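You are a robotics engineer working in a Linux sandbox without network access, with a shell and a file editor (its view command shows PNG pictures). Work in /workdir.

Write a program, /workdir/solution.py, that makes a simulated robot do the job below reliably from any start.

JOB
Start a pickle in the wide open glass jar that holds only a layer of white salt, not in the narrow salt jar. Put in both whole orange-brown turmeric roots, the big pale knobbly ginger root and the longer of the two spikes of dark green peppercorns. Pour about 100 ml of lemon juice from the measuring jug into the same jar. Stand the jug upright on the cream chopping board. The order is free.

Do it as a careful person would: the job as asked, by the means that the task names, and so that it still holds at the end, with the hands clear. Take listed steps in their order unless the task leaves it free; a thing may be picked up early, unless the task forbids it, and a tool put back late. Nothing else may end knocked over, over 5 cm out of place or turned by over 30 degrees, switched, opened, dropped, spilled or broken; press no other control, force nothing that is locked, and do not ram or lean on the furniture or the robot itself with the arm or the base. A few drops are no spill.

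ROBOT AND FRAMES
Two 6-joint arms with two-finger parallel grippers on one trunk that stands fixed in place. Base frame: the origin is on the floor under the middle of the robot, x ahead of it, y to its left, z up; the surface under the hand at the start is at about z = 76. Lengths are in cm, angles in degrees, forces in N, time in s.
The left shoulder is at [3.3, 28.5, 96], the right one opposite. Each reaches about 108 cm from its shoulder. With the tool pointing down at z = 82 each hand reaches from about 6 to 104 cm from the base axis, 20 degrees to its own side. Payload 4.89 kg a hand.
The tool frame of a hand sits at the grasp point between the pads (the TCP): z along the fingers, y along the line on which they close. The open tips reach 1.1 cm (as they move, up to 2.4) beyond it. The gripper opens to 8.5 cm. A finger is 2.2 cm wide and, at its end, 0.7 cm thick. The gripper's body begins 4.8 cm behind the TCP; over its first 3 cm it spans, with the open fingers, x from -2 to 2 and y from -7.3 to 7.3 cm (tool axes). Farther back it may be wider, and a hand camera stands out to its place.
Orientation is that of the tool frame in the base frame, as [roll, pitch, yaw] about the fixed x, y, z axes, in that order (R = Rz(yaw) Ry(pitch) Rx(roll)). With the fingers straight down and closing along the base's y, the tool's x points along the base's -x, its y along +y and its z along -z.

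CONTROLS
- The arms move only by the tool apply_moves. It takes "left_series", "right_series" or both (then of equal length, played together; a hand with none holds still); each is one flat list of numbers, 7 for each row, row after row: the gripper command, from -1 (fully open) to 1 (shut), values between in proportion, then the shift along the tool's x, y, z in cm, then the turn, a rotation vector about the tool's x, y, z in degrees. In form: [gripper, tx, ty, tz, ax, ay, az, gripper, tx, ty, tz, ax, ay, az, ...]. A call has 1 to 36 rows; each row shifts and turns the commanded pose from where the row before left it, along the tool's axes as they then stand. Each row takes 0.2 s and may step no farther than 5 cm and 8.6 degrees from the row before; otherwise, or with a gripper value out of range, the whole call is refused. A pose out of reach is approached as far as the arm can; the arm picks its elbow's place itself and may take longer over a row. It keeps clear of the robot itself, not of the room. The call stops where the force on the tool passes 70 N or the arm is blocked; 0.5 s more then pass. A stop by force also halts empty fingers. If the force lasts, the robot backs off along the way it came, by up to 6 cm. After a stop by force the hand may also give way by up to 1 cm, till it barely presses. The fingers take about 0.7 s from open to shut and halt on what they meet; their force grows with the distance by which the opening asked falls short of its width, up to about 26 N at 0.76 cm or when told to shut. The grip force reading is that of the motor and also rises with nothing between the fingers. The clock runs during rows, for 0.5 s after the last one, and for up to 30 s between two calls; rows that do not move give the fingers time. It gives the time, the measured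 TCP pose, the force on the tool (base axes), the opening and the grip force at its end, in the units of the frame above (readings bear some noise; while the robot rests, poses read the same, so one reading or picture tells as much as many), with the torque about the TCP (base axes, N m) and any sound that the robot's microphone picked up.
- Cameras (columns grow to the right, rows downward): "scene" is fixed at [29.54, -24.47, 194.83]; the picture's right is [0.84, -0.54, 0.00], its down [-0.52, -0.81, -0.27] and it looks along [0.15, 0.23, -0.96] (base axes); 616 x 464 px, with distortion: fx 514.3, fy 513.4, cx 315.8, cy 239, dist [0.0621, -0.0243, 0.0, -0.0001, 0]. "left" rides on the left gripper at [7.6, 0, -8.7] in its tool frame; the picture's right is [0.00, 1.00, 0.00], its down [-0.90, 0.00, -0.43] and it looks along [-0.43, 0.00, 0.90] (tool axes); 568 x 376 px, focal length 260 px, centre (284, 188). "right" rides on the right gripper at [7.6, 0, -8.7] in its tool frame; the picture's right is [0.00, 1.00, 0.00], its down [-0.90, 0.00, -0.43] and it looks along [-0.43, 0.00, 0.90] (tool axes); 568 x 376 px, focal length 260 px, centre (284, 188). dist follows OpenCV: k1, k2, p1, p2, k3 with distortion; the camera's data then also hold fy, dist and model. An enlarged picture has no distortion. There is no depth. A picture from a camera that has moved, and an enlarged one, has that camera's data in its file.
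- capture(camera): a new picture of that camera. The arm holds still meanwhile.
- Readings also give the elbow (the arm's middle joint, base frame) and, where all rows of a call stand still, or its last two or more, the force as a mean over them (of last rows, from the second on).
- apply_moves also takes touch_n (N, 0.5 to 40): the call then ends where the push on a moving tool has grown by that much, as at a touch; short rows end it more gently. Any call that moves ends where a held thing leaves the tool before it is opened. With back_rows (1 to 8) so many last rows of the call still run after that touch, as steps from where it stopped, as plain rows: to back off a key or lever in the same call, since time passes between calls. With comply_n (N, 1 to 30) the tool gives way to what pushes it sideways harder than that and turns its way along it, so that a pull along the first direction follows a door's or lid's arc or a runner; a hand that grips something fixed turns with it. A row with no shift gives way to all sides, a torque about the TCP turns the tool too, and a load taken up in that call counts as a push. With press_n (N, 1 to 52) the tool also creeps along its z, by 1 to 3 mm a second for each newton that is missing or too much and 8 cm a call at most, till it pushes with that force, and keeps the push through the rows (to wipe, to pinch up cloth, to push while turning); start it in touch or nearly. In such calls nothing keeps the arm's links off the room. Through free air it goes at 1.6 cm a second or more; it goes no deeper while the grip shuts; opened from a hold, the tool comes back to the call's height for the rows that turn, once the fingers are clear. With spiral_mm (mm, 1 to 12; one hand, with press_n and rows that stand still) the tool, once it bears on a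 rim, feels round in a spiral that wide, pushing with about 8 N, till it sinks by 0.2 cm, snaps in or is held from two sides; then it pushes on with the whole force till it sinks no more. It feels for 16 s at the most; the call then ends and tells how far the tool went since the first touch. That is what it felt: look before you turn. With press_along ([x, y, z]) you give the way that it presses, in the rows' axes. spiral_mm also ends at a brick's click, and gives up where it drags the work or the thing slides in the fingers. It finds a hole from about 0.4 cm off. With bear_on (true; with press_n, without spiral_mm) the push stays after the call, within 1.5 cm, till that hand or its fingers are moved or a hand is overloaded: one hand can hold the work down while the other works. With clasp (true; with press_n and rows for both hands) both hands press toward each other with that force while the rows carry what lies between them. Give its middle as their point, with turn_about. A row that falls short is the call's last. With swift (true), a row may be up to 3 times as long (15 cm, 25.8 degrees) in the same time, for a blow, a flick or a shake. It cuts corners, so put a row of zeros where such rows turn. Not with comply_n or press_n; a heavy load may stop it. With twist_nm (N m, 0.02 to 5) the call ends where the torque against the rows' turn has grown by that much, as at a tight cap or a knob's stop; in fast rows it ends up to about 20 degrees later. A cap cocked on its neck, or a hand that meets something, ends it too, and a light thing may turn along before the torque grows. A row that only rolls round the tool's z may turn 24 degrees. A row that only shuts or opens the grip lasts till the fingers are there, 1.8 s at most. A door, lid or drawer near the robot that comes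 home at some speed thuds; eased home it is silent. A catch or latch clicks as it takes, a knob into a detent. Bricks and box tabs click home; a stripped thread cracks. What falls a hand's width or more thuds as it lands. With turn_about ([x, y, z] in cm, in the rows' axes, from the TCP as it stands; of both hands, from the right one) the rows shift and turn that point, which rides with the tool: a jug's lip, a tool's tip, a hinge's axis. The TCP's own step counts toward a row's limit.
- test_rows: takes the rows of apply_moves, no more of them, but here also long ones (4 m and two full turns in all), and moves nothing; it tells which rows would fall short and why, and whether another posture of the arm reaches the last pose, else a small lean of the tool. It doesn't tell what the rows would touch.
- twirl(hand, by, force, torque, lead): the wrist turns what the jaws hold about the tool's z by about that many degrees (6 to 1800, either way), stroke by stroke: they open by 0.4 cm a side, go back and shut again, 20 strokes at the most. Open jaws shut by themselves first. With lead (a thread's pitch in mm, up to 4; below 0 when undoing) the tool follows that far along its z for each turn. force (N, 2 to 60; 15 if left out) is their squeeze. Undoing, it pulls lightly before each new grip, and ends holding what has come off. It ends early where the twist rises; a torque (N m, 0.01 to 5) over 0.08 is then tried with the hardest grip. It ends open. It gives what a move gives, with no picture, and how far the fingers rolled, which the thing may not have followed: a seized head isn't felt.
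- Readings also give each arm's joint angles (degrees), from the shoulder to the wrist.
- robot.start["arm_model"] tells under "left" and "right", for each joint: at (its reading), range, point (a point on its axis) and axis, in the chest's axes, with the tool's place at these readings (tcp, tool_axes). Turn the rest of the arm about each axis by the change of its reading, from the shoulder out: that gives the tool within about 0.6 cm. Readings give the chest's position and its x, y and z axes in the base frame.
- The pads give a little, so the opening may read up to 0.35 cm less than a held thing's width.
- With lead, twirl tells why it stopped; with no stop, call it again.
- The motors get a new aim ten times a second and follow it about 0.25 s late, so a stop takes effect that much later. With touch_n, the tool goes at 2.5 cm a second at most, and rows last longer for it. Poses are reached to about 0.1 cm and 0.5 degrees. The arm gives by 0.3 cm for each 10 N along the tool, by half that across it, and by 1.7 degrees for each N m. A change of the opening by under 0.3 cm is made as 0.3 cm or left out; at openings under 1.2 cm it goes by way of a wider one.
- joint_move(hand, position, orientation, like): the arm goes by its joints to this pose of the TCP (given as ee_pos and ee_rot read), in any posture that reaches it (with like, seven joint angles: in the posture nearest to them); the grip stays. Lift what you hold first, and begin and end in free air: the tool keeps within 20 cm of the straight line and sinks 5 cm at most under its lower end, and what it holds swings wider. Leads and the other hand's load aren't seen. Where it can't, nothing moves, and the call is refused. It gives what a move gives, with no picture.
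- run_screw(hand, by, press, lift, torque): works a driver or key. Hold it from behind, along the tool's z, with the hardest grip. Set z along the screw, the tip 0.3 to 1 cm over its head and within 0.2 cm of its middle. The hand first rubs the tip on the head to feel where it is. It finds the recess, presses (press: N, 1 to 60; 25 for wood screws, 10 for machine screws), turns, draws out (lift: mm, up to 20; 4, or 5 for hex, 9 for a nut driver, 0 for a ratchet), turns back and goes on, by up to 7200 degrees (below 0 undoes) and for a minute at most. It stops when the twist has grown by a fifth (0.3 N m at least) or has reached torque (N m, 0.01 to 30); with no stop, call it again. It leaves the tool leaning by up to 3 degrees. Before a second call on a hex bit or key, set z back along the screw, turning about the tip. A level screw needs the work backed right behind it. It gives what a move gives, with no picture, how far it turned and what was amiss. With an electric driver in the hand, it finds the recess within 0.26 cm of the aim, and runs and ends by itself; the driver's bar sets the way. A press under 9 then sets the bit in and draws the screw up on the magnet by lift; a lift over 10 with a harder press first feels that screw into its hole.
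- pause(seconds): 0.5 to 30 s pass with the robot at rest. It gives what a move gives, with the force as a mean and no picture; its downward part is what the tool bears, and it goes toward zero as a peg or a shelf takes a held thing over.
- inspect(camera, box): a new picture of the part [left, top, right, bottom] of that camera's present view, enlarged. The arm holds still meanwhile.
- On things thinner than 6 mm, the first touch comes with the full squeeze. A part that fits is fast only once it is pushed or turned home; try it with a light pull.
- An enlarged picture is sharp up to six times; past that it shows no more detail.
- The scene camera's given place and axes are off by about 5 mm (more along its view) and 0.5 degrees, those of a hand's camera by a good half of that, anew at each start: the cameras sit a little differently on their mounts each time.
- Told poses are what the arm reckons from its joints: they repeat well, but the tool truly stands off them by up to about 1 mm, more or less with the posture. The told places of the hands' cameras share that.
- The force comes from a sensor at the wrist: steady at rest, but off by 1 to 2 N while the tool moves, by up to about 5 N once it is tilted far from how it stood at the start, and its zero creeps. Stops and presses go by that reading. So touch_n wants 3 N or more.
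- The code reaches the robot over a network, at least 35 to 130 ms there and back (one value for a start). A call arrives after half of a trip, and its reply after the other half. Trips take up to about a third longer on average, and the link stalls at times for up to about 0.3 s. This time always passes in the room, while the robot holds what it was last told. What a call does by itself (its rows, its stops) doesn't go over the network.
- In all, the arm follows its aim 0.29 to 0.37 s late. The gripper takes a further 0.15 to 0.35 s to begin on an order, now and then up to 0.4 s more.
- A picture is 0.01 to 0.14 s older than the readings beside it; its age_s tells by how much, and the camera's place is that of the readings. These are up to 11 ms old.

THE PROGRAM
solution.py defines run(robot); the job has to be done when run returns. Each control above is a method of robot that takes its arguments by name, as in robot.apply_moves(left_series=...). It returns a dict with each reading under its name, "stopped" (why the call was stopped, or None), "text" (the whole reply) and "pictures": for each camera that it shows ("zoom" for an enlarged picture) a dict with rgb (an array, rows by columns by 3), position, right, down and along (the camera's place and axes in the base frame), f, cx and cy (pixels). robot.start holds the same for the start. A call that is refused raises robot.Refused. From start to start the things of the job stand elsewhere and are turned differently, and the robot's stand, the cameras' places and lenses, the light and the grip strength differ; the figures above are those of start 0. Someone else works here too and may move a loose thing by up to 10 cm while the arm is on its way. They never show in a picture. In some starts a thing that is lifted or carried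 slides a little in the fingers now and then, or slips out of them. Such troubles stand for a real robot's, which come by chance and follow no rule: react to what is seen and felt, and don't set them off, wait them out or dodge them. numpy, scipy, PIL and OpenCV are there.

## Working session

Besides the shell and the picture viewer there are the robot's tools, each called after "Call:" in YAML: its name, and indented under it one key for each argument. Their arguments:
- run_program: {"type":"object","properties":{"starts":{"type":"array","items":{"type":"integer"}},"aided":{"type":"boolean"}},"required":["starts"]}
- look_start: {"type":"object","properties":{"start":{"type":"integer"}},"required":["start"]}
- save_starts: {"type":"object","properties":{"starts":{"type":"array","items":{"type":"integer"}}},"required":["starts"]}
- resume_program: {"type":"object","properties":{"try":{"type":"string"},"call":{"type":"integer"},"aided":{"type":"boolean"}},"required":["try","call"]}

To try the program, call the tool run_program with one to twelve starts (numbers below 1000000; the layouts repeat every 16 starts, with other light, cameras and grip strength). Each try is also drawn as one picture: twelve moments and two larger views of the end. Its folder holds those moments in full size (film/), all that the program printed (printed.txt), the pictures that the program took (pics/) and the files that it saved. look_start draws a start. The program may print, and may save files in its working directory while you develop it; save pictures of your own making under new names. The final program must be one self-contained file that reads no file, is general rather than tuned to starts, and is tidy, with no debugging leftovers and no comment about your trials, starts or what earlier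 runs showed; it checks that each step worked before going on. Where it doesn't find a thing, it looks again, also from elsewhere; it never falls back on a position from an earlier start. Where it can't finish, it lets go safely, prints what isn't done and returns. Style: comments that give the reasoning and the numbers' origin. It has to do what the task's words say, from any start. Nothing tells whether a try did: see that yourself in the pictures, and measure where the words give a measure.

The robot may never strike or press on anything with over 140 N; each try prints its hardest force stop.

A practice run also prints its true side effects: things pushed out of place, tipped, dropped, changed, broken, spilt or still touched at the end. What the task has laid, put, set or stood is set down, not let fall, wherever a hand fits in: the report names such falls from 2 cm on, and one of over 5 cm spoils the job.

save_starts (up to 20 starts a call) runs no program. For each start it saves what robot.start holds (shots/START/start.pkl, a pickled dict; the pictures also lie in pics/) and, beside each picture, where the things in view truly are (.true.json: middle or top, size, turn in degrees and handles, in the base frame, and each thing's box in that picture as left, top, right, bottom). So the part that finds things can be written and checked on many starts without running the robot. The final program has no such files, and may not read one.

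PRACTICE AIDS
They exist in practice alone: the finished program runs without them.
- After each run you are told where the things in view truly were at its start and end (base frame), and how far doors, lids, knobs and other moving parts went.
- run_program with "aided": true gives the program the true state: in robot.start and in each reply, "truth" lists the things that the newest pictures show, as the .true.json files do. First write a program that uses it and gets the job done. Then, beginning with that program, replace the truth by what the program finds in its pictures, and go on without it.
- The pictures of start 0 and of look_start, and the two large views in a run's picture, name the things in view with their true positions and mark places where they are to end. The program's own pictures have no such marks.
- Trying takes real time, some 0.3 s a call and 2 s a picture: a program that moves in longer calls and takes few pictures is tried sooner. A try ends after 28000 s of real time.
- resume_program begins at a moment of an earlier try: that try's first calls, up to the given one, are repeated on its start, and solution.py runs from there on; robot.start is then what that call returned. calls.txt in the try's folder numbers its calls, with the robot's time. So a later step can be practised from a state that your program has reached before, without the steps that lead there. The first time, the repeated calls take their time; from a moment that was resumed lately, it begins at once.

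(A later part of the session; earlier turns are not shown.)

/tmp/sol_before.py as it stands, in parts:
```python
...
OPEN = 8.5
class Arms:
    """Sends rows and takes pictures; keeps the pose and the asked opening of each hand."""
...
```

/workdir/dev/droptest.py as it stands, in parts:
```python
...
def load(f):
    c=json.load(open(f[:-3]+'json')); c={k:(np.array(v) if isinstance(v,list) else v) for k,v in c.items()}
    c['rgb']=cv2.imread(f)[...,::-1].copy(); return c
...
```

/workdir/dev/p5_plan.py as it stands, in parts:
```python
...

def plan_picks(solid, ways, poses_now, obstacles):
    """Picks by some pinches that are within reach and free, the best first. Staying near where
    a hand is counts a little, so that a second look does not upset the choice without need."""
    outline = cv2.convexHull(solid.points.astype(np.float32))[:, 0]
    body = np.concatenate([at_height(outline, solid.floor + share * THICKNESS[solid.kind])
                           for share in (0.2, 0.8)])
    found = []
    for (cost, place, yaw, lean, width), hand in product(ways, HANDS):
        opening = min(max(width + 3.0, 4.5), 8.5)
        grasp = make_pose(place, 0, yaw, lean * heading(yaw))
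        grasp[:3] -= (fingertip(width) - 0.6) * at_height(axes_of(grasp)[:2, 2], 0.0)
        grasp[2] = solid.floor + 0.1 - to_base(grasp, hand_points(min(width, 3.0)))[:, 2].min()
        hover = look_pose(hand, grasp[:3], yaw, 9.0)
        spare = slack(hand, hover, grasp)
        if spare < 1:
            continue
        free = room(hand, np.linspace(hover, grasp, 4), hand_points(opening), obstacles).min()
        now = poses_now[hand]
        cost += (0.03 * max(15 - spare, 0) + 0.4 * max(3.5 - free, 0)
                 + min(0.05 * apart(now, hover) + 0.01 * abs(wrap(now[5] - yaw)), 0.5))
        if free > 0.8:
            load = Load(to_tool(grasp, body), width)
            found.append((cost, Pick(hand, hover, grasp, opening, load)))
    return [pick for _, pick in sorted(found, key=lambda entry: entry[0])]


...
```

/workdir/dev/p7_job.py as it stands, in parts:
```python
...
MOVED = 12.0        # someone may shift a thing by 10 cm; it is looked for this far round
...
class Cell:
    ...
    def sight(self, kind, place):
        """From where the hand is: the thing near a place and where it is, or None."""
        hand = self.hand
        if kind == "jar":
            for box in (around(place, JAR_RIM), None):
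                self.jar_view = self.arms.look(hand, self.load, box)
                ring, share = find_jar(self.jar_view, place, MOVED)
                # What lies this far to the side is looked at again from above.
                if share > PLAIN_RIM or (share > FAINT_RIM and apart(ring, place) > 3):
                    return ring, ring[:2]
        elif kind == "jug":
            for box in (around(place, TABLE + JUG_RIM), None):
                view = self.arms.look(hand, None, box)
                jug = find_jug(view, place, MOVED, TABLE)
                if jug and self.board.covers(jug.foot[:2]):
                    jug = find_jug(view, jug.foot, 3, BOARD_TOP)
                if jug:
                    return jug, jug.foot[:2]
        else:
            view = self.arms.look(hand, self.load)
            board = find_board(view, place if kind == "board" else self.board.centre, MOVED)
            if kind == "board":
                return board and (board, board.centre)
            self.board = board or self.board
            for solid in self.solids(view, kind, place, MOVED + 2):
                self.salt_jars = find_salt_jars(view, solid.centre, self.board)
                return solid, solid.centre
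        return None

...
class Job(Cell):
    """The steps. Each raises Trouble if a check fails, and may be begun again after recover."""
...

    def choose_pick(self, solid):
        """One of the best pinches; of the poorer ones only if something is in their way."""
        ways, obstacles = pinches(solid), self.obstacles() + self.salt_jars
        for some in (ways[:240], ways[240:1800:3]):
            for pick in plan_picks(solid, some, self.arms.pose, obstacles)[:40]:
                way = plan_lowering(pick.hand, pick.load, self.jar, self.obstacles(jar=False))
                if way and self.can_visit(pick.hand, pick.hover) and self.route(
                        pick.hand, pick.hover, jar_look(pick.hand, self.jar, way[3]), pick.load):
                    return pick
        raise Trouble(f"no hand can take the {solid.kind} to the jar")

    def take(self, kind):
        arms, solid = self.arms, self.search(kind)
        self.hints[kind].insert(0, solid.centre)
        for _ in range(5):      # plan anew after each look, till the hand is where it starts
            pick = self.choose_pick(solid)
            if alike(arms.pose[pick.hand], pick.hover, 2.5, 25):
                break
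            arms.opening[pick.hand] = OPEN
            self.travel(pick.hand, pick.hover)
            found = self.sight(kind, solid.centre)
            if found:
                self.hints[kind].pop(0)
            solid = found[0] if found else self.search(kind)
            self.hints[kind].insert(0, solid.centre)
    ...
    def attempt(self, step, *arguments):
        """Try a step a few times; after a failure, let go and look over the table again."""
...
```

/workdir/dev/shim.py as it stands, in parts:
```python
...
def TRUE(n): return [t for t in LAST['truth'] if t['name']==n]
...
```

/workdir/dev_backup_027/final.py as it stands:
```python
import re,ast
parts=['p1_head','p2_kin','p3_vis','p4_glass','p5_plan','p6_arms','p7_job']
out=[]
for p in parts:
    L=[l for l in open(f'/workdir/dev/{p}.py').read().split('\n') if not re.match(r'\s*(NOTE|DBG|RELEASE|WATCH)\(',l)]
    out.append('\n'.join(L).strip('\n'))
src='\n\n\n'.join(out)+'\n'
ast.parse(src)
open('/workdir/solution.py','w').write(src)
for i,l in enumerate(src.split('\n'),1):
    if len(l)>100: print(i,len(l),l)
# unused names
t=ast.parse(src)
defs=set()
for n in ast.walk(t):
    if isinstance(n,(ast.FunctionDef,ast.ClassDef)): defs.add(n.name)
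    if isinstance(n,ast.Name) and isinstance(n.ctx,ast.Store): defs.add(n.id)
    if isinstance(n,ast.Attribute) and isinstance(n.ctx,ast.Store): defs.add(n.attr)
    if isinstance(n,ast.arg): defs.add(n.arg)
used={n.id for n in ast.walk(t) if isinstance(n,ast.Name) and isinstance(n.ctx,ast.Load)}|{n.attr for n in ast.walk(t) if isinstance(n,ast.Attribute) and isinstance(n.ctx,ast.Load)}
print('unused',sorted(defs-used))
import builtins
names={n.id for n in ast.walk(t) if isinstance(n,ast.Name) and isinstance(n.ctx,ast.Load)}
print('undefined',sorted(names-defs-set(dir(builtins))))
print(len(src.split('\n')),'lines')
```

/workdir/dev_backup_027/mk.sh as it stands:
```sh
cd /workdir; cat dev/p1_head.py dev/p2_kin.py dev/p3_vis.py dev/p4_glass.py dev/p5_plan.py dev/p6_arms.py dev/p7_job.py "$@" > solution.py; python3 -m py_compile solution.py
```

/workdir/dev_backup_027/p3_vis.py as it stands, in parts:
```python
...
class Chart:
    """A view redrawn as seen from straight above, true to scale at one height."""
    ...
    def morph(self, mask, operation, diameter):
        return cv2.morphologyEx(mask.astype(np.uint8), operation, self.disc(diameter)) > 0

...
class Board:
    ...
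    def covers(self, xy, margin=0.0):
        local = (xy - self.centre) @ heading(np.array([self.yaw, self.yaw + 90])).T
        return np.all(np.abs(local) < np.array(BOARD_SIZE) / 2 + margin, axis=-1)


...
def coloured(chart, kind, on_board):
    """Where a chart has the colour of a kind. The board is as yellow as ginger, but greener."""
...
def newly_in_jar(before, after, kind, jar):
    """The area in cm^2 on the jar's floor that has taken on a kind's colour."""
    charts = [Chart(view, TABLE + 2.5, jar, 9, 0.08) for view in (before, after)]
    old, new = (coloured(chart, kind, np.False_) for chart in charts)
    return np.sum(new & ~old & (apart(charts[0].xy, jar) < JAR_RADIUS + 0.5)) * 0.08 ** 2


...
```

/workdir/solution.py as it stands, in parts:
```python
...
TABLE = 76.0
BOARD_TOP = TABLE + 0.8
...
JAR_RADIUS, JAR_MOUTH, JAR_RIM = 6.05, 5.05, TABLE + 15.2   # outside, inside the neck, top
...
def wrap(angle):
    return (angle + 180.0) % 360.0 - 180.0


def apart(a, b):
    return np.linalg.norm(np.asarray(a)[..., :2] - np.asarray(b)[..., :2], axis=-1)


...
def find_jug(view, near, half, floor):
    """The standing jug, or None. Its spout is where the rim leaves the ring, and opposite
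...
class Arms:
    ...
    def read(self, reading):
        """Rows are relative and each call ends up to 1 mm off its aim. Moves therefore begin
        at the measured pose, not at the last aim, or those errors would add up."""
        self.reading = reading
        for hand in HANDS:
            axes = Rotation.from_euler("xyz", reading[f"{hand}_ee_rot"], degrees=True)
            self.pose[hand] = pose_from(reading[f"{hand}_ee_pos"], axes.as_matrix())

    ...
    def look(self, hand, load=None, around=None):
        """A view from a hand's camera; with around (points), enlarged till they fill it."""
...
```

View /workdir/dev/m.png

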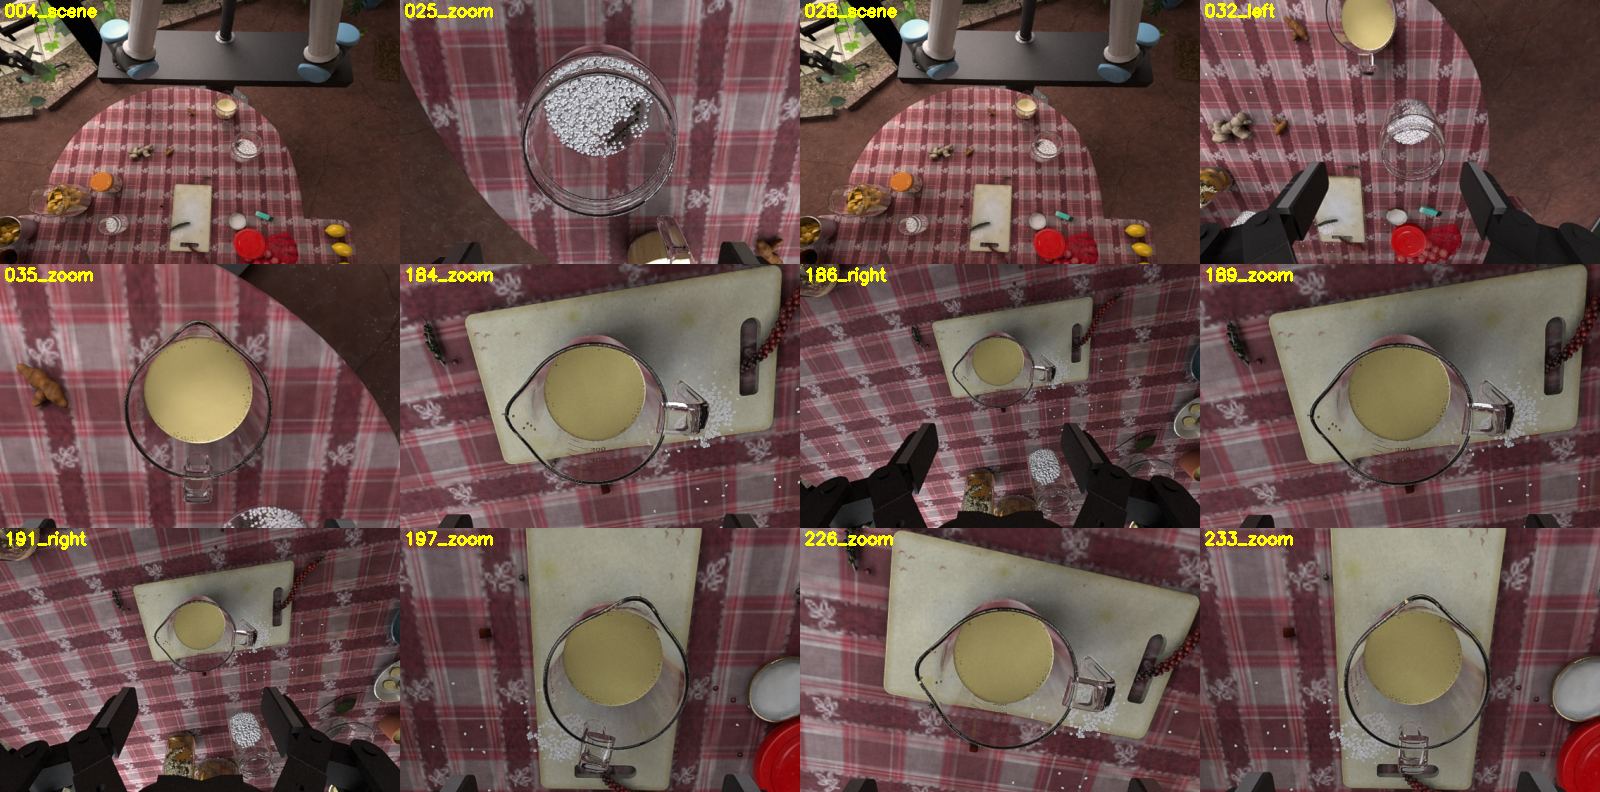

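```bash
cd /workdir && cp solution.py dev/final_035.py && python3 - <<'EOF'
import re
def sub(path,old,new):
    s=open(path).read(); assert s.count(old)==1,(path,old,s.count(old)); open(path,'w').write(s.replace(old,new))
sub('dev/p3_vis.py','''    charts = [Chart(view, TABLE + 2.5, jar, 9, 0.08) for view in (before, after)]
    old, new = (coloured(chart, kind, np.False_) for chart in charts)
    return np.sum(new & ~old & (apart(charts[0].xy, jar) < JAR_RADIUS + 0.5)) * 0.08 ** 2
''','''    old, new = (Chart(view, TABLE + 2.5, jar, 9, 0.08) for view in (before, after))
    arrived = coloured(new, kind, np.False_) & ~coloured(old, kind, np.False_)
    if kind == "turmeric":      # behind the glass of the neck it is pale, but yellower than salt
        arrived |= new.morph(new.yellow - old.yellow > 0.2, cv2.MORPH_OPEN, 0.3)
    return np.sum(arrived & (apart(new.xy, jar) < JAR_RADIUS + 0.5)) * new.cell ** 2
''')
sub('dev/p5_plan.py','''def plan_picks(solid, ways, poses_now, obstacles):
    """Picks by some pinches that are within reach and free, the best first. Staying near where
    a hand is counts a little, so that a second look does not upset the choice without need."""''',
'''def plan_picks(solid, ways, poses_now, obstacles, looks):
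    """Picks by some pinches that are within reach and free, the best first. A thing looks a bit
    different from each side, so staying near where a hand is counts more with each look."""''')
sub('dev/p5_plan.py','''                 + min(0.05 * apart(now, hover) + 0.01 * abs(wrap(now[5] - yaw)), 0.5))''',
'''                 + looks * min(0.05 * apart(now, hover) + 0.01 * abs(wrap(now[5] - yaw)), 0.5))''')
sub('dev/p7_job.py','def choose_pick(self, solid):','def choose_pick(self, solid, looks):')
sub('dev/p7_job.py','plan_picks(solid, some, self.arms.pose, obstacles)[:40]','plan_picks(solid, some, self.arms.pose, obstacles, looks)[:40]')
sub('dev/p7_job.py','''        for _ in range(5):      # plan anew after each look, till the hand is where it starts
            pick = self.choose_pick(solid)
''','''        for looks in range(5):      # plan anew after each look, till the hand is where it starts
            pick = self.choose_pick(solid, max(looks, 1))
''')
sub('dev/p7_job.py','''                jug = find_jug(view, place, MOVED, TABLE)
                if jug and self.board.covers(jug.foot[:2]):
                    jug = find_jug(view, jug.foot, 3, BOARD_TOP)
                if jug:
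                    return jug, jug.foot[:2]
''','''                for floor in (TABLE, BOARD_TOP):
                    jug = find_jug(view, place, MOVED, floor)
                    if jug and self.board.covers(jug.foot[:2]) == (floor == BOARD_TOP):
                        return jug, jug.foot[:2]
''')
EOF
python3 dev/final.py; diff dev/final_035.py solution.py; python3 dev/droptest.py; python3 - <<'EOF'
import pickle,numpy as np
o=pickle.load(open('/workdir/dev/drops.pkl','rb'))
sel=sorted([r for r in o if r[4]['spike']<2.5 and r[4]['ginger']<2.5],key=lambda r:r[4]['turmeric'])
for r in sel[:8]: print(r[0],r[2][-12:-9],round(r[4]['turmeric'],2))
EOF
```

```text
unused ['_', 'run']
undefined ['Rotation', 'cv2', 'dataclass', 'least_squares', 'np', 'product', 'trouble']
1610 lines
444,446c444,448
<     charts = [Chart(view, TABLE + 2.5, jar, 9, 0.08) for view in (before, after)]
<     old, new = (coloured(chart, kind, np.False_) for chart in charts)
<     return np.sum(new & ~old & (apart(charts[0].xy, jar) < JAR_RADIUS + 0.5)) * 0.08 ** 2
---
>     old, new = (Chart(view, TABLE + 2.5, jar, 9, 0.08) for view in (before, after))
>     arrived = coloured(new, kind, np.False_) & ~coloured(old, kind, np.False_)
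>     if kind == "turmeric":      # behind the glass of the neck it is pale, but yellower than salt
>         arrived |= new.morph(new.yellow - old.yellow > 0.2, cv2.MORPH_OPEN, 0.3)
>     return np.sum(arrived & (apart(new.xy, jar) < JAR_RADIUS + 0.5)) * new.cell ** 2
801,803c803,805
< def plan_picks(solid, ways, poses_now, obstacles):
<     """Picks by some pinches that are within reach and free, the best first. Staying near where
<     a hand is counts a little, so that a second look does not upset the choice without need."""
---
> def plan_picks(solid, ways, poses_now, obstacles, looks):
>     """Picks by some pinches that are within reach and free, the best first. A thing looks a bit
>     different from each side, so staying near where a hand is counts more with each look."""
820c822
<                  + min(0.05 * apart(now, hover) + 0.01 * abs(wrap(now[5] - yaw)), 0.5))
---
>                  + looks * min(0.05 * apart(now, hover) + 0.01 * abs(wrap(now[5] - yaw)), 0.5))
1203,1207c1205,1208
<                 jug = find_jug(view, place, MOVED, TABLE)
<                 if jug and self.board.covers(jug.foot[:2]):
<                     jug = find_jug(view, jug.foot, 3, BOARD_TOP)
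<                 if jug:
<                     return jug, jug.foot[:2]
---
>                 for floor in (TABLE, BOARD_TOP):
>                     jug = find_jug(view, place, MOVED, floor)
>                     if jug and self.board.covers(jug.foot[:2]) == (floor == BOARD_TOP):
>                         return jug, jug.foot[:2]
1293c1294
<     def choose_pick(self, solid):
---
>     def choose_pick(self, solid, looks):
1297c1298
<             for pick in plan_picks(solid, some, self.arms.pose, obstacles)[:40]:
---
>             for pick in plan_picks(solid, some, self.arms.pose, obstacles, looks)[:40]:
1307,1308c1308,1309
<         for _ in range(5):      # plan anew after each look, till the hand is where it starts
<             pick = self.choose_pick(solid)
---
>         for looks in range(5):      # plan anew after each look, till the hand is where it starts
>             pick = self.choose_pick(solid, max(looks, 1))
219
runs/035_start97 057 0.0
runs/027_start78 058 0.32
runs/025_start54 093 1.95
runs/032_start87 055 2.28
runs/035_start99 086 2.35
runs/033_start90 059 2.36
runs/033_start93 088 2.96
runs/026_start58 092 3.07
```

```bash
cd /workdir && grep -l "does not show" runs/*/printed.txt runs/*/log.txt 2>/dev/null; for f in dev/exp[1-5].py; do echo "== $f"; head -30 $f | cut -c1-170; done; ls runs | sed 's/_.*//' | uniq -c | tr '\n' ' '
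```

```text
runs/015_start17/printed.txt
runs/019_start41/printed.txt
runs/019_start43/printed.txt
runs/027_start78/printed.txt
runs/035_start97/printed.txt
runs/035_start99/printed.txt
runs/015_start17/log.txt
runs/019_start41/log.txt
runs/019_start43/log.txt
== dev/exp1.py

def SHOW(job,tag):
    DBG(job,tag,[(t['centre'],t['yaw'],t['tilt']) for t in TRUE('measuring jug')])
def RELEASE(job): SHOW(job,'touch')
def WATCH(job): SHOW(job,'watch')
== dev/exp2.py

def snap(job,tag,zoom=True):
    a=job.arms; h=job.hand
    v=a.look(h); pics=[v.camera]
    if zoom:
        p=a.robot.inspect(camera=h,box=[0,80,360,318])['pictures']['zoom']
        pics.append({**p,'position':p['position']+axes_of(a.measured(h))@a.camera_shift.get(h,np.zeros(3))})
    LAST['k']=LAST.get('k',0)+1
    pickle.dump(dict(pics=pics,hidden=a.hidden(h,None),pose=a.measured(h),cmd=a.pose[h],hand=h,hold=job.hold,truth=LAST['truth'],gap=a.gap(h),now=job.full-job.poured,read
def pour_exp(self,spout,amount):
    now=self.full-self.poured; last=tilt_to_keep(now-amount)+(0.5 if amount>60 else -1.0); dry=tilt_to_keep(now)-10
    self.arms.wait(1); snap(self,'up',False)
    self.tip(spout,np.linspace(0,dry,17)[1:]); self.arms.wait(2.0); snap(self,'dry')
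    self.last_tilt=last
    self.tip(spout,[*np.linspace(dry,last,16),*[last]*12,*np.linspace(last,dry,8)])
    DBG(self,'poured',spout,now,last,dry,INHAND(self))
    self.arms.wait(2.0); snap(self,'after',False)
    self.tip(spout,np.linspace(dry,0,21)[1:]); self.arms.wait(1); snap(self,'upafter',False)
def _run(robot):
    job=Job(robot); job.survey(); job.find_standing_jug()
    for amount in (100,25):
        job.take_jug(job.choose_pour); spout=job.bring_over_jar()
        DBG(job,'clamp',job.arms.gap(job.hand),INHAND(job))
        pour_exp(job,spout,amount)
        job.set_jug_down(job.taken_from); job.find_standing_jug()
    print('Done',job.poured)
== dev/exp3.py

def _run(robot):
    global WANTED_ML
    job=Job(robot); job.survey()
    ch=[t for t in robot.start['truth'] if 'chil' in t['name']]; print(ch)
    job.find_standing_jug()
    for amount in (100,12,28,18):
        WANTED_ML=100.; job.take_jug(job.choose_pour); spout=job.bring_over_jar()
        WANTED_ML=job.poured+amount
        job.pour_once(spout)
        job.set_jug_down(job.taken_from); job.find_standing_jug()
    print('Done',job.poured)
== dev/exp4.py

# belief corruption: as if things had been moved after they were seen
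RNG=np.random.default_rng(int(time.time()*1000)%100000+os.getpid()); ONCE=set()
def jolt(job,tag):
    if tag in ONCE: return np.zeros(2)
    ONCE.add(tag); d=RNG.uniform(8,10)*heading(RNG.uniform(0,360)); DBG(job,'JOLT',tag,d); return d
_search=Cell.search
def search(self,kind):
    r=_search(self,kind)
    if kind in THICKNESS: r.points=r.points+jolt(self,kind)
    return r
Cell.search=search
_lower=Job.lower_into_jar
def lower(self,kind):
    if kind!='turmeric': self.jar=self.jar+jolt(self,'jar '+kind)
    return _lower(self,kind)
Job.lower_into_jar=lower
_tj=Job.take_jug
def tj(self,purpose):
    self.jug.foot[:2]+=jolt(self,'jug'); return _tj(self,purpose)
Job.take_jug=tj
_boj=Job.bring_over_jar
def boj(self):
    self.jar=self.jar+jolt(self,'jar pour'); return _boj(self)
Job.bring_over_jar=boj
_bob=Job.bring_over_board
def bob(self):
    self.board=Board(self.board.centre+jolt(self,'board'),self.board.yaw); return _bob(self)
Job.bring_over_board=bob
== dev/exp5.py

_play2=Arms.play
DR={}
def play(self,hand,poses,**o):
    before=self.measured(hand)-poses[0]; before[5]=wrap(before[5])
    ok=_play2(self,hand,poses,**o); d=self.measured(hand)-poses[-1]; d[5]=wrap(d[5])
    print('  drift',hand[0],f"{self.reading['time_s']:.0f}",sys._getframe(1).f_code.co_name,len(poses)-1,o,ok,'before',before,'after',d)
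    return ok
Arms.play=play
      1 002       1 003       1 004       1 005       1 006       1 009       2 011       2 012       2 013       8 014      12 015       1 016      12 017       8 018       8 019       1 020       1 021       1 022       1 023       1 024       6 025      10 026       6 027       1 028       1 029       1 030       8 031       8 032       8 033       4 034       8 035 
```

```bash
cd /workdir && for d in 015_start17 019_start41 019_start43; do echo == $d; grep -n "does not show" -B9 runs/$d/log.txt | cut -c1-260; ls runs/$d/pics/*.png | xargs -n1 basename | head -32 | tr '\n' ' '; echo; done; sed -n 95,175p solution.py | grep -n "def hand_points" -A40; grep -n "def hand_points" -A32 solution.py
```

```text
== 015_start17
3-[42] survey [71.54  7.22] [47.29 -3.37 76.  ] 241.25 Board(centre=array([ 91.  , -22.75]), yaw=-1) {'jar': [array([ 12.55, -50.66]), array([92.59, -5.19]), array([ 94.42, -50.95]), array([ 27.21, -18.48]), array([32.79, -2.75])], 'jug': [], 'turmeric': [arra
4-[61] pick turmeric right [ 66.96 -42.55  78.5    0.    -0.   -30.  ] 1.39
5-[70] gripped 1.48
6-[73] lifted 1.48
7-[78] lower -1.19 15 [-1.2  -0.2  -1.05] -120
8-[85] low 1.48 0.0
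9-  ** MOVED 86.1 turmeric root 12.7 [ 64.9 -14.7  76.9] [[36.01, 62.08, 117.96], [72.4, 8.34, 90.17]]
10-   86.1 ['heard: thud']
11-[92] new area 0.0
12:Trouble: the turmeric does not show in the jar.
000_left.png 000_right.png 000_scene.png 004_scene.png 008_zoom.png 011_zoom.png 015_zoom.png 021_zoom.png 025_zoom.png 028_zoom.png 033_right.png 037_right.png 047_zoom.png 057_zoom.png 062_scene.png 066_zoom.png 069_zoom.png 073_left.png 076_left.png 084_scene.png 087_zoom.png 091_zoom.png 094_left.png 098_left.png 105_scene.png 108_zoom.png 112_zoom.png 115_left.png 118_left.png 126_scene.png 129_zoom.png 133_zoom.png 
== 019_start41
27-[204] survey [55.42 19.32] [41.53 11.2  76.  ] 304.72 Board(centre=array([87.25, -8.5 ]), yaw=-2) {'jar': [array([22.2, -5.8]), array([ 90.42, -36.08]), array([55.49, 16.38])], 'jug': [array([41.88, 10.59])], 'turmeric': [], 'spike': [array([ 90.78, -10.97]
28-[219] pick spike right [ 87.78 -10.94  79.3    0.     0.    30.  ] 1.09
29-[228] gripped 1.12
30-[231] lifted 1.12
31-[237] lower -1.43 60 [ 0.   -0.2   0.83] -180
32-[244] low 1.04 0.0
33-  ** MOVED 245.7 green pepper spike 13.4 [56.4 -5.  76.6] [[35.92, 62.11, 118.24], [55.42, 19.51, 92.23]]
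34-   245.7 ['heard: thud']
35-[253] new area 0.25
36:Trouble: the spike does not show in the jar.
000_left.png 000_right.png 000_scene.png 004_scene.png 008_zoom.png 011_zoom.png 015_zoom.png 021_zoom.png 025_zoom.png 028_zoom.png 032_right.png 035_right.png 039_right.png 050_zoom.png 060_zoom.png 065_right.png 071_left.png 081_zoom.png 090_zoom.png 094_left.png 099_right.png 103_right.png 112_zoom.png 115_right.png 123_scene.png 126_zoom.png 129_zoom.png 133_zoom.png 136_left.png 141_right.png 150_zoom.png 159_zoom.png 
== 019_start43
5-[50]   sight off turmeric [ 42.13 -20.36] [ 44.26 -10.77] v 9
6-[54] pick turmeric right [ 45.38 -12.62  78.5   -0.     0.   120.  ] 1.35
7-[63] gripped 1.39
8-[66] lifted 1.39
9-[70] lower -1.16 30 [-0.8 -0.2 -0.5] -180
10-[75] low 1.29 0.0
11-  ** MOVED 76.8 turmeric root 14.1 [53.4 28.4 76.8] [[36.02, 61.9, 118.04], [66.38, 26.69, 90.84]]
12-   76.8 ['heard: thud']
13-[83] new area 0.0
14:Trouble: the turmeric does not show in the jar.
000_left.png 000_right.png 000_scene.png 004_scene.png 008_zoom.png 011_zoom.png 015_zoom.png 021_zoom.png 025_zoom.png 028_zoom.png 032_right.png 036_right.png 039_right.png 050_zoom.png 060_zoom.png 065_scene.png 069_zoom.png 072_zoom.png 076_left.png 080_left.png 090_zoom.png 100_zoom.png 103_left.png 107_left.png 117_zoom.png 126_zoom.png 129_left.png 133_left.png 136_left.png 146_zoom.png 149_zoom.png 158_zoom.png 
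183:def hand_points(gap):
184-    """Points on the gripper's outline in the tool frame (measured with the other camera)."""
185-    half, tip = gap / 2, fingertip(gap)
186-    corners = np.array([[1.1, half + 0.7, tip], [1.1, half + 1.4, tip - 0.8],
187-                        [1.2, half + 1.4, tip - 4.0], [1.4, half + 3.1, tip - 4.9],
188-                        [1.2, 6.3 + 0.2 * half, tip - 9.3]])
189-    finger = np.concatenate([np.linspace(a, b, 4) for a, b in zip(corners, corners[1:])])
190-    rings = [at_height(3.9 * heading(np.arange(0, 360, 45)), z) for z in (-10, -14, -18)]
191-    boxes = [[x, y, z] for y in (-1.7, 1.7)
192-             for x, z in ((-5.6, -8.3), (-5.6, -12.3), (6.3, -9.3), (8.8, -8.2), (10, -10.6))]
193-    palm = [[x, y, -4.8] for x in (-2, 2) for y in (-2, 0, 2)]
194-    return np.concatenate([finger * [i, j, 1] for i in (-1, 1) for j in (-1, 1)]
195-                          + rings + [boxes, palm])
196-
197-
198-def room(hand, poses, carried, obstacles):
199-    """Pose by pose, the least distance of the arm and of what it carries (points in the
200-    tool frame) from the obstacles (upright cylinders: x, y, radius, top) and the robot."""
201-    links = np.nan_to_num(solve_arm(hand, poses)[1])
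202-    moving = to_base(poses, carried)
203-    points = np.concatenate([moving, links[:, 7:]], 1)
204-    radius = np.repeat([0.0, LINK_RADIUS], [moving.shape[1], links.shape[1] - 7])
205-    least = links[:, 7:, 2].min(1) - LINK_RADIUS - TABLE - 3     # low things lie about
206-    for x, y, size, top in obstacles:
207-        aside, above = apart(points, [x, y]) - size, points[..., 2] - top
208-        distance = np.where((aside > 0) & (above > 0), np.hypot(aside, above),
209-                            np.maximum(aside, above))
210-        least = np.minimum(least, (distance - radius).min(1))
211-    other = HANDS[hand == "left"]
212-    idle = np.concatenate([solve_arm(other, PARKED[other][None])[1][0],
213-                           to_base(PARKED[other], np.outer([0, -8, -16], UP))])
214-    to_idle = np.linalg.norm(points[:, ::3, None] - idle, axis=-1).min((1, 2)) - 2 * LINK_RADIUS
215-    to_own = np.linalg.norm(moving[:, ::2, None] - links[:, None, :10], axis=-1).min((1, 2))xargs: basename: terminated by signal 13
xargs: basename: terminated by signal 13
xargs: basename: terminated by signal 13
```

```bash
cd /workdir && sed -n 33,47p runs/035_start97/calls.txt; awk '/^class Arms/,/def hidden/' solution.py; cat dev/mk.sh; cat dev/shim.py | head -70
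```

```text
33 61.6 s apply_moves
34 69.7 s apply_moves
35 70.8 s apply_moves
36 71.8 s pause
37 71.9 s inspect
38 73.7 s apply_moves
39 77.4 s apply_moves
40 78.8 s apply_moves
41 80.3 s apply_moves
42 82.2 s apply_moves
43 83.8 s apply_moves
44 84.9 s pause
45 85.0 s inspect
46 86.1 s apply_moves
47 87.0 s apply_moves
class Arms:
    """Sends rows and takes pictures; keeps the pose and the asked opening of each hand."""

    def __init__(self, robot):
        self.robot = robot
        self.pose = {}
        self.read(robot.start)
        self.start_pose = dict(self.pose)
        self.opening = dict.fromkeys(HANDS, OPEN)
        self.camera_shift = {}

    def read(self, reading):
        """Rows are relative and each call ends up to 1 mm off its aim. Moves therefore begin
        at the measured pose, not at the last aim, or those errors would add up."""
        self.reading = reading
        for hand in HANDS:
            axes = Rotation.from_euler("xyz", reading[f"{hand}_ee_rot"], degrees=True)
            self.pose[hand] = pose_from(reading[f"{hand}_ee_pos"], axes.as_matrix())

    def gap(self, hand):
        return self.reading[f"{hand}_finger_gap"]

    def wait(self, seconds):
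        self.read(self.robot.pause(seconds=seconds))

    def play(self, hand, poses, **options):
        """One row from each pose to the next. False if the hand stopped or fell short."""
        axes = axes_of(poses)
        back = np.swapaxes(axes[:-1], 1, 2)
        rows = np.column_stack([
            np.full(len(back), 1 - 2 * self.opening[hand] / OPEN),
            np.einsum("nij,nj->ni", back, np.diff(poses[:, :3], axis=0)),
            Rotation.from_matrix(back @ axes[1:]).as_rotvec(degrees=True)])
        for first in range(0, len(rows), 36):
            series = {f"{hand}_series": rows[first:first + 36].ravel().tolist()}
            self.read(self.robot.apply_moves(**series, **options))
            aim = poses[min(first + 36, len(rows))]
            if self.reading["stopped"] or not alike(aim, self.pose[hand], 1.5, 4):
                return False
        return True

    def follow(self, hand, route, gently=False):
        """Along waypoints that begin at the hand. Gently, for the juice, is half as fast,
        in legs that each start and end softly within one call."""
        if not gently:
            return self.play(hand, along_path(route, 4.5, 8.0))
        poses = along_path(route, 2.4, 6.0)
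        legs = int(np.ceil((len(poses) - 1) / 29))
        cuts = np.linspace(0, len(poses) - 1, legs + 1).round().astype(int)
        return all(self.play(hand, along_path(poses[a:b + 1], 2.4, 6.0, eased=True))
                   for a, b in zip(cuts, cuts[1:]))

    def line(self, hand, goal, step=2.0, touch=None):
        """Straight to a pose near by; with touch (N), only until the hand meets something."""
        start = self.pose[hand]
        goal = np.append(goal[:5], start[5] + wrap(goal[5] - start[5]))
        options = {"touch_n": touch} if touch else {}
        return self.play(hand, along_path([start, goal], step, 7.0), **options)

    def set_fingers(self, hand, opening):
        """Opening 0 grips with the full force. The second row lets the fingers settle."""
        self.opening[hand] = float(np.clip(opening, 0, OPEN))
        self.play(hand, np.array([self.pose[hand]] * 3))

    def hidden(self, hand, load):
cd /workdir; cat dev/p1_head.py dev/p2_kin.py dev/p3_vis.py dev/p4_glass.py dev/p5_plan.py dev/p6_arms.py dev/p7_job.py "$@" > solution.py; python3 -m py_compile solution.py

# ---------------- development shim
Arms.measured=lambda s,h: s.pose[h]
import pickle, sys, os, time
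np.set_printoptions(precision=2, suppress=True, linewidth=200, legacy='1.25')
LAST={'truth':[], 'n':0}; SC=[]
def NOTE(*a,**k): SC.append(a)
def DBG(job,*a): print(f"[{job.arms.reading['time_s']:.0f}]",*[round(float(x),2) if isinstance(x,(float,np.floating)) else x for x in a],flush=True)
def _save(self,v,camera,load):
    LAST['n']+=1; f=sys._getframe(2); who=f.f_code.co_name+'-'+f.f_back.f_code.co_name
    pickle.dump(dict(pic=v.camera,hidden=self.hidden(camera,load) if camera in HANDS else (),truth=LAST['truth'],camera=camera,pose=self.measured(camera) if camera in HANDS else None,loaded=load is not None,time=self.reading['time_s']),open(f"v{LAST['n']:03d}_{who}.pkl",'wb'))
    return v
_look=Arms.look; _scene=Arms.scene
def look(self,hand,load=None,around=None): return _save(self,_look(self,hand,load,around),hand,load)
def scene(self): return _save(self,_scene(self),'scene',None)
Arms.look=look; Arms.scene=scene
def TRUE(n): return [t for t in LAST['truth'] if t['name']==n]
def INHAND(job):
    t=TRUE('measuring jug'); p=job.arms.measured(job.hand)
    return t and (to_tool(p,np.array(t[0]['centre'])),to_tool(p,np.array(t[0]['handles'][0])),t[0]['tilt'])
def RELEASE(job): pass
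def WATCH(job): pass
_sight=Cell.sight
def sight(self,kind,place):
    SC.clear(); r=_sight(self,kind,place)
    if not r: DBG(self,'  no sight',kind,place,'v',LAST['n'],SC)
    elif apart(r[1],place)>3: DBG(self,'  sight off',kind,place,r[1],'v',LAST['n'])
    return r
Cell.sight=sight
_play=Arms.play
def play(self,hand,poses,**o):
    ok=_play(self,hand,poses,**o); m=self.measured(hand); d=m-poses[-1]; d[5]=wrap(d[5])
    if not ok: print('  !! play',self.reading['time_s'],sys._getframe(2).f_code.co_name,(self.reading['stopped'] or '')[:110],d,self.reading[hand+'_force'],[l[:150] for l in self.reading['text'].split('\n') if 'reach' in l])
    h=[l for l in self.reading['text'].split('\n') if l.startswith('heard')]
    if h: print('  ',self.reading['time_s'],h)
    return ok
Arms.play=play
class Spy:
    def __init__(s,r): s.r=r; s.start=r.start; s.Refused=r.Refused; LAST['truth']=r.start.get('truth',[]); s.known={}
    def __getattr__(s,n):
        def f(**k):
            r=getattr(s.r,n)(**k)
            if 'truth' in r and 'left_ee_pos' in r:
                for name in {t['name'] for t in r['truth']}:
                    if name in ('peppercorn','garlic bulb'): continue
                    now=[np.array(t.get('centre',t.get('top'))) for t in r['truth'] if t['name']==name]
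                    old=s.known.get(name,[])
                    if len(now)<len(old): continue
                    for p in now if len(now)==len(old) else []:
                        d=min(np.linalg.norm(o-p) for o in old)
                        near=min(np.linalg.norm(r[h+'_ee_pos']-p)+99*(r[h+'_finger_gap']>6) for h in HANDS)
                        if d>1 and near>12 and not any(apart(p,j)<6 for j in s.known.get('wide jar',[]) if name!='wide jar'): print('  ** MOVED',r['time_s'],name,round(d,1),p,[r[h+'_ee_pos'] for h in HANDS])
                    s.known[name]=now
                LAST['truth']=r['truth']
            return r
        return f
_run=run
def run(robot):
    import traceback, contextlib
    t0=time.time()
    with open('log.txt','w') as f, contextlib.redirect_stdout(f):
        try: _run(Spy(robot))
        except Exception as e: traceback.print_exc(file=f)
    L=open('log.txt').read().split('\n')
    print('\n'.join([l[:120] for l in L[:-2] if l.startswith('Trouble') or 'MOVED' in l][:6]+L[-2:-1]), round(time.time()-t0),'s real',round(time.process_time()),'s cpu')
```

```bash
cd /workdir && cp solution.py dev/final_036.py && cat > solution.py <<'EOF'
import numpy as np
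def show(r,tag):
    t=[(x['centre'],x.get('tilt'),x.get('yaw')) for x in r.get('truth',[]) if x['name']=='turmeric root']
    print(tag,r.get('time_s'),r.get('right_finger_gap'),t,[l for l in r.get('text','').split('\n') if l.startswith('heard')])
def run(robot):
    s=robot.start; print(s['right_ee_pos'],s['right_ee_rot']); show(s,'start')
    g=1-2*(s['right_finger_gap']+1.6)/8.5
    r=robot.apply_moves(right_series=[g,0,0,-0.01,0,0,0]); show(r,'open')
    for i in range(6):
        r=robot.capture(camera='scene'); show(r,'cap')
EOF
```

```text
(no output)
```

Call:
resume_program:
  try: "035_start97"
  call: 39
  aided: true

```text
start 97: the program ran to its end; ended at 79 s after 7 calls; force stops 0; side effects: none; picture: runs/036_start97/film.png
truly, at the start (base frame, cm): turmeric root middle [52.6, -17.7, 76.8], turned 98.0 degrees; wide jar middle [71.6, 7.2, 83.6], turned 53.0 degrees; turmeric root middle [68.4, -43.5, 76.8], turned -102.0 degrees; ginger root middle [62.2, -20.5, 77.4], turned -76.0 degrees; green pepper spike middle [93.6, -24.3, 77.4], turned -156.0 degrees; measuring jug middle [46.2, -3.1, 81.8], turned 163.0 degrees; chopping board top [89.8, -22.8, 76.8], turned 88.0 degrees
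truly, at the end (base frame, cm): turmeric root middle [85.6, -1.1, 76.9], turned -69.0 degrees; wide jar middle [71.6, 7.2, 83.6], turned 53.0 degrees; turmeric root middle [68.4, -43.5, 76.8], turned -102.0 degrees; ginger root middle [62.2, -20.5, 77.4], turned -76.0 degrees; green pepper spike middle [93.6, -24.3, 77.4], turned -156.0 degrees; measuring jug middle [46.2, -3.1, 81.8], turned 163.0 degrees; chopping board top [89.8, -22.8, 76.8], turned 88.0 degrees; peppercorn middle [83.5, -5.6, 76.3], turned 90.0 degrees; peppercorn middle [84.4, -5.2, 76.3], turned 90.0 degrees; lighter middle [90.6, 5.1, 76.6], turned 68.0 degrees; lighter button middle [91.2, 8.1, 76.6], slid to -0.0 (shut 0.0, open 0.4); gold lid middle [92.9, -5.2, 76.5], turned 110.0 degrees; green pepper spike middle [74.5, -17.2, 76.5], turned 90.0 degrees; peppercorn middle [94.1, -9.9, 76.3], turned 90.0 degrees; peppercorn middle [92.8, -11.9, 76.3], turned 90.0 degrees; red lid middle [101.3, -1.3, 78.4], turned 98.0 degrees
truly, parts that move: lighter button slides from 0 (shut) to 4 (open) mm: -0 at the start, -0 to -0 on the way, -0 at the end
[71.86, 8.11, 90.67] [179.5, -29.8, 60.5]
start 77.4 1.51 [([70.8, 7.6, 88.2], 30, 172.0), ([68.4, -43.5, 76.8], 7, -102.0)] []
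open 78.6 3.1 [([76.3, 8.6, 96.7], 89, 58.0), ([68.4, -43.5, 76.8], 7, -102.0)] []
cap None None [([77.6, 7.2, 91.3], 61, -21.0), ([68.4, -43.5, 76.8], 7, -102.0)] []
cap None None [([79.9, 4.9, 87.9], 46, 2.0), ([68.4, -43.5, 76.8], 7, -102.0)] []
cap None None [([81.1, 2.9, 78.4], 103, 125.0), ([68.4, -43.5, 76.8], 7, -102.0)] []
cap None None [([82.4, 0.1, 78.9], 79, -63.0), ([68.4, -43.5, 76.8], 7, -102.0)] []
cap None None [([83.9, -1.5, 78.2], 65, -62.0), ([68.4, -43.5, 76.8], 7, -102.0)] []
cap None None [([85.2, -1.5, 77.0], 20, -77.0), ([68.4, -43.5, 76.8], 7, -102.0)] []
```

```bash
cd /workdir && cat > solution.py <<'EOF'
import numpy as np
def show(r,tag):
    t=[(x['centre'],x.get('tilt')) for x in r.get('truth',[]) if x['name']=='turmeric root' and x['centre'][1]>-20]
    print(tag,r.get('time_s'),t)
def run(robot):
    s=robot.start
    g=1-2*(s['right_finger_gap']+1.6)/8.5
    r=robot.apply_moves(right_series=[g,0,0,-0.15,0,0,0]); show(r,'open')
    for i in range(12):
        r=robot.test_rows(right_series=[g,0,0,-0.1,0,0,0]); show(r,'t')
    print(robot.pause(seconds=0.5)['time_s'])
EOF
```

```text
(no output)
```

Call:
resume_program:
  try: "035_start97"
  call: 39
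  aided: true

```text
start 97: the program ran to its end; ended at 81 s after 14 calls; force stops 0; side effects: none; picture: runs/037_start97/film.png
truly, at the start (base frame, cm): turmeric root middle [52.6, -17.7, 76.8], turned 98.0 degrees; wide jar middle [71.6, 7.2, 83.6], turned 53.0 degrees; turmeric root middle [68.4, -43.5, 76.8], turned -102.0 degrees; ginger root middle [62.2, -20.5, 77.4], turned -76.0 degrees; green pepper spike middle [93.6, -24.3, 77.4], turned -156.0 degrees; measuring jug middle [46.2, -3.1, 81.8], turned 163.0 degrees; chopping board top [89.8, -22.8, 76.8], turned 88.0 degrees
truly, at the end (base frame, cm): turmeric root middle [74.5, 8.0, 77.6], turned 99.0 degrees; wide jar middle [71.6, 7.2, 83.6], turned 53.0 degrees; turmeric root middle [68.4, -43.5, 76.8], turned -102.0 degrees; ginger root middle [62.2, -20.5, 77.4], turned -76.0 degrees; green pepper spike middle [93.6, -24.3, 77.4], turned -156.0 degrees; measuring jug middle [46.2, -3.1, 81.8], turned 163.0 degrees; chopping board top [89.8, -22.8, 76.8], turned 88.0 degrees; peppercorn middle [82.1, 1.3, 76.3], turned 90.0 degrees; peppercorn middle [83.5, -5.6, 76.3], turned 90.0 degrees; peppercorn middle [84.4, -5.2, 76.3], turned 90.0 degrees; lighter middle [90.6, 5.1, 76.6], turned 68.0 degrees; lighter button middle [91.2, 8.1, 76.6], slid to -0.0 (shut 0.0, open 0.4); gold lid middle [92.9, -5.2, 76.5], turned 110.0 degrees; green pepper spike middle [74.5, -17.2, 76.5], turned 90.0 degrees; peppercorn middle [94.1, -9.9, 76.3], turned 90.0 degrees; peppercorn middle [92.8, -11.9, 76.3], turned 90.0 degrees
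truly, parts that move: lighter button slides from 0 (shut) to 4 (open) mm: -0 at the start, -0 to -0 on the way, -0 at the end
open 78.8 [([74.5, 8.0, 77.6], 158)]
t None [([74.5, 8.0, 77.6], 157)]
t None [([74.5, 8.0, 77.6], 157)]
t None [([74.5, 8.0, 77.6], 157)]
t None [([74.5, 8.0, 77.6], 157)]
t None [([74.5, 8.0, 77.6], 157)]
t None [([74.5, 8.0, 77.6], 157)]
t None [([74.5, 8.0, 77.6], 157)]
t None [([74.5, 8.0, 77.6], 157)]
t None [([74.5, 8.0, 77.6], 157)]
t None [([74.5, 8.0, 77.6], 157)]
t None [([74.5, 8.0, 77.6], 157)]
t None [([74.5, 8.0, 77.6], 157)]
80.7
```

```bash
cd /workdir && grep -n "def lower_into_jar" -A36 dev/p7_job.py | grep -n "DBG\|RELEASE\|WATCH"; cat > dev/exp7.py <<'EOF'

ORDER=('ginger','spike','turmeric','turmeric')
NAME={'ginger':'ginger root','spike':'green pepper spike','turmeric':'turmeric root'}
_setf=Arms.set_fingers; CUR={}
def set_fingers(self,hand,opening):
    who=sys._getframe(1).f_code.co_name
    rel=who=='lower_into_jar' and opening<OPEN
    def where(): return [(np.round(np.array(t['centre'])-np.append(CUR['job'].jar,0),1),t['tilt'],t['size']) for t in TRUE(NAME[CUR['kind']]) if apart(np.array(t['centre']),CUR['job'].jar)<30]
    if rel: a=where()
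    _setf(self,hand,opening)
    if rel: print('REL',CUR['kind'],a,'->',where())
Arms.set_fingers=set_fingers
def _run(robot):
    job=Job(robot); CUR['job']=job; ok=[]
    for kind in ORDER:
        CUR['kind']=kind; ok.append(job.attempt(job.put_in,kind))
    print('Done',ok)
EOF
sh dev/mk.sh dev/shim.py dev/exp7.py
```

```text
15:310-        DBG(self,'lower',*way)
19:314-        DBG(self,'low',arms.gap(hand),arms.pose[hand][2]-low[2])
31:326-        DBG(self,'new area',newly_in_jar(before, self.jar_view, kind, self.jar))
```

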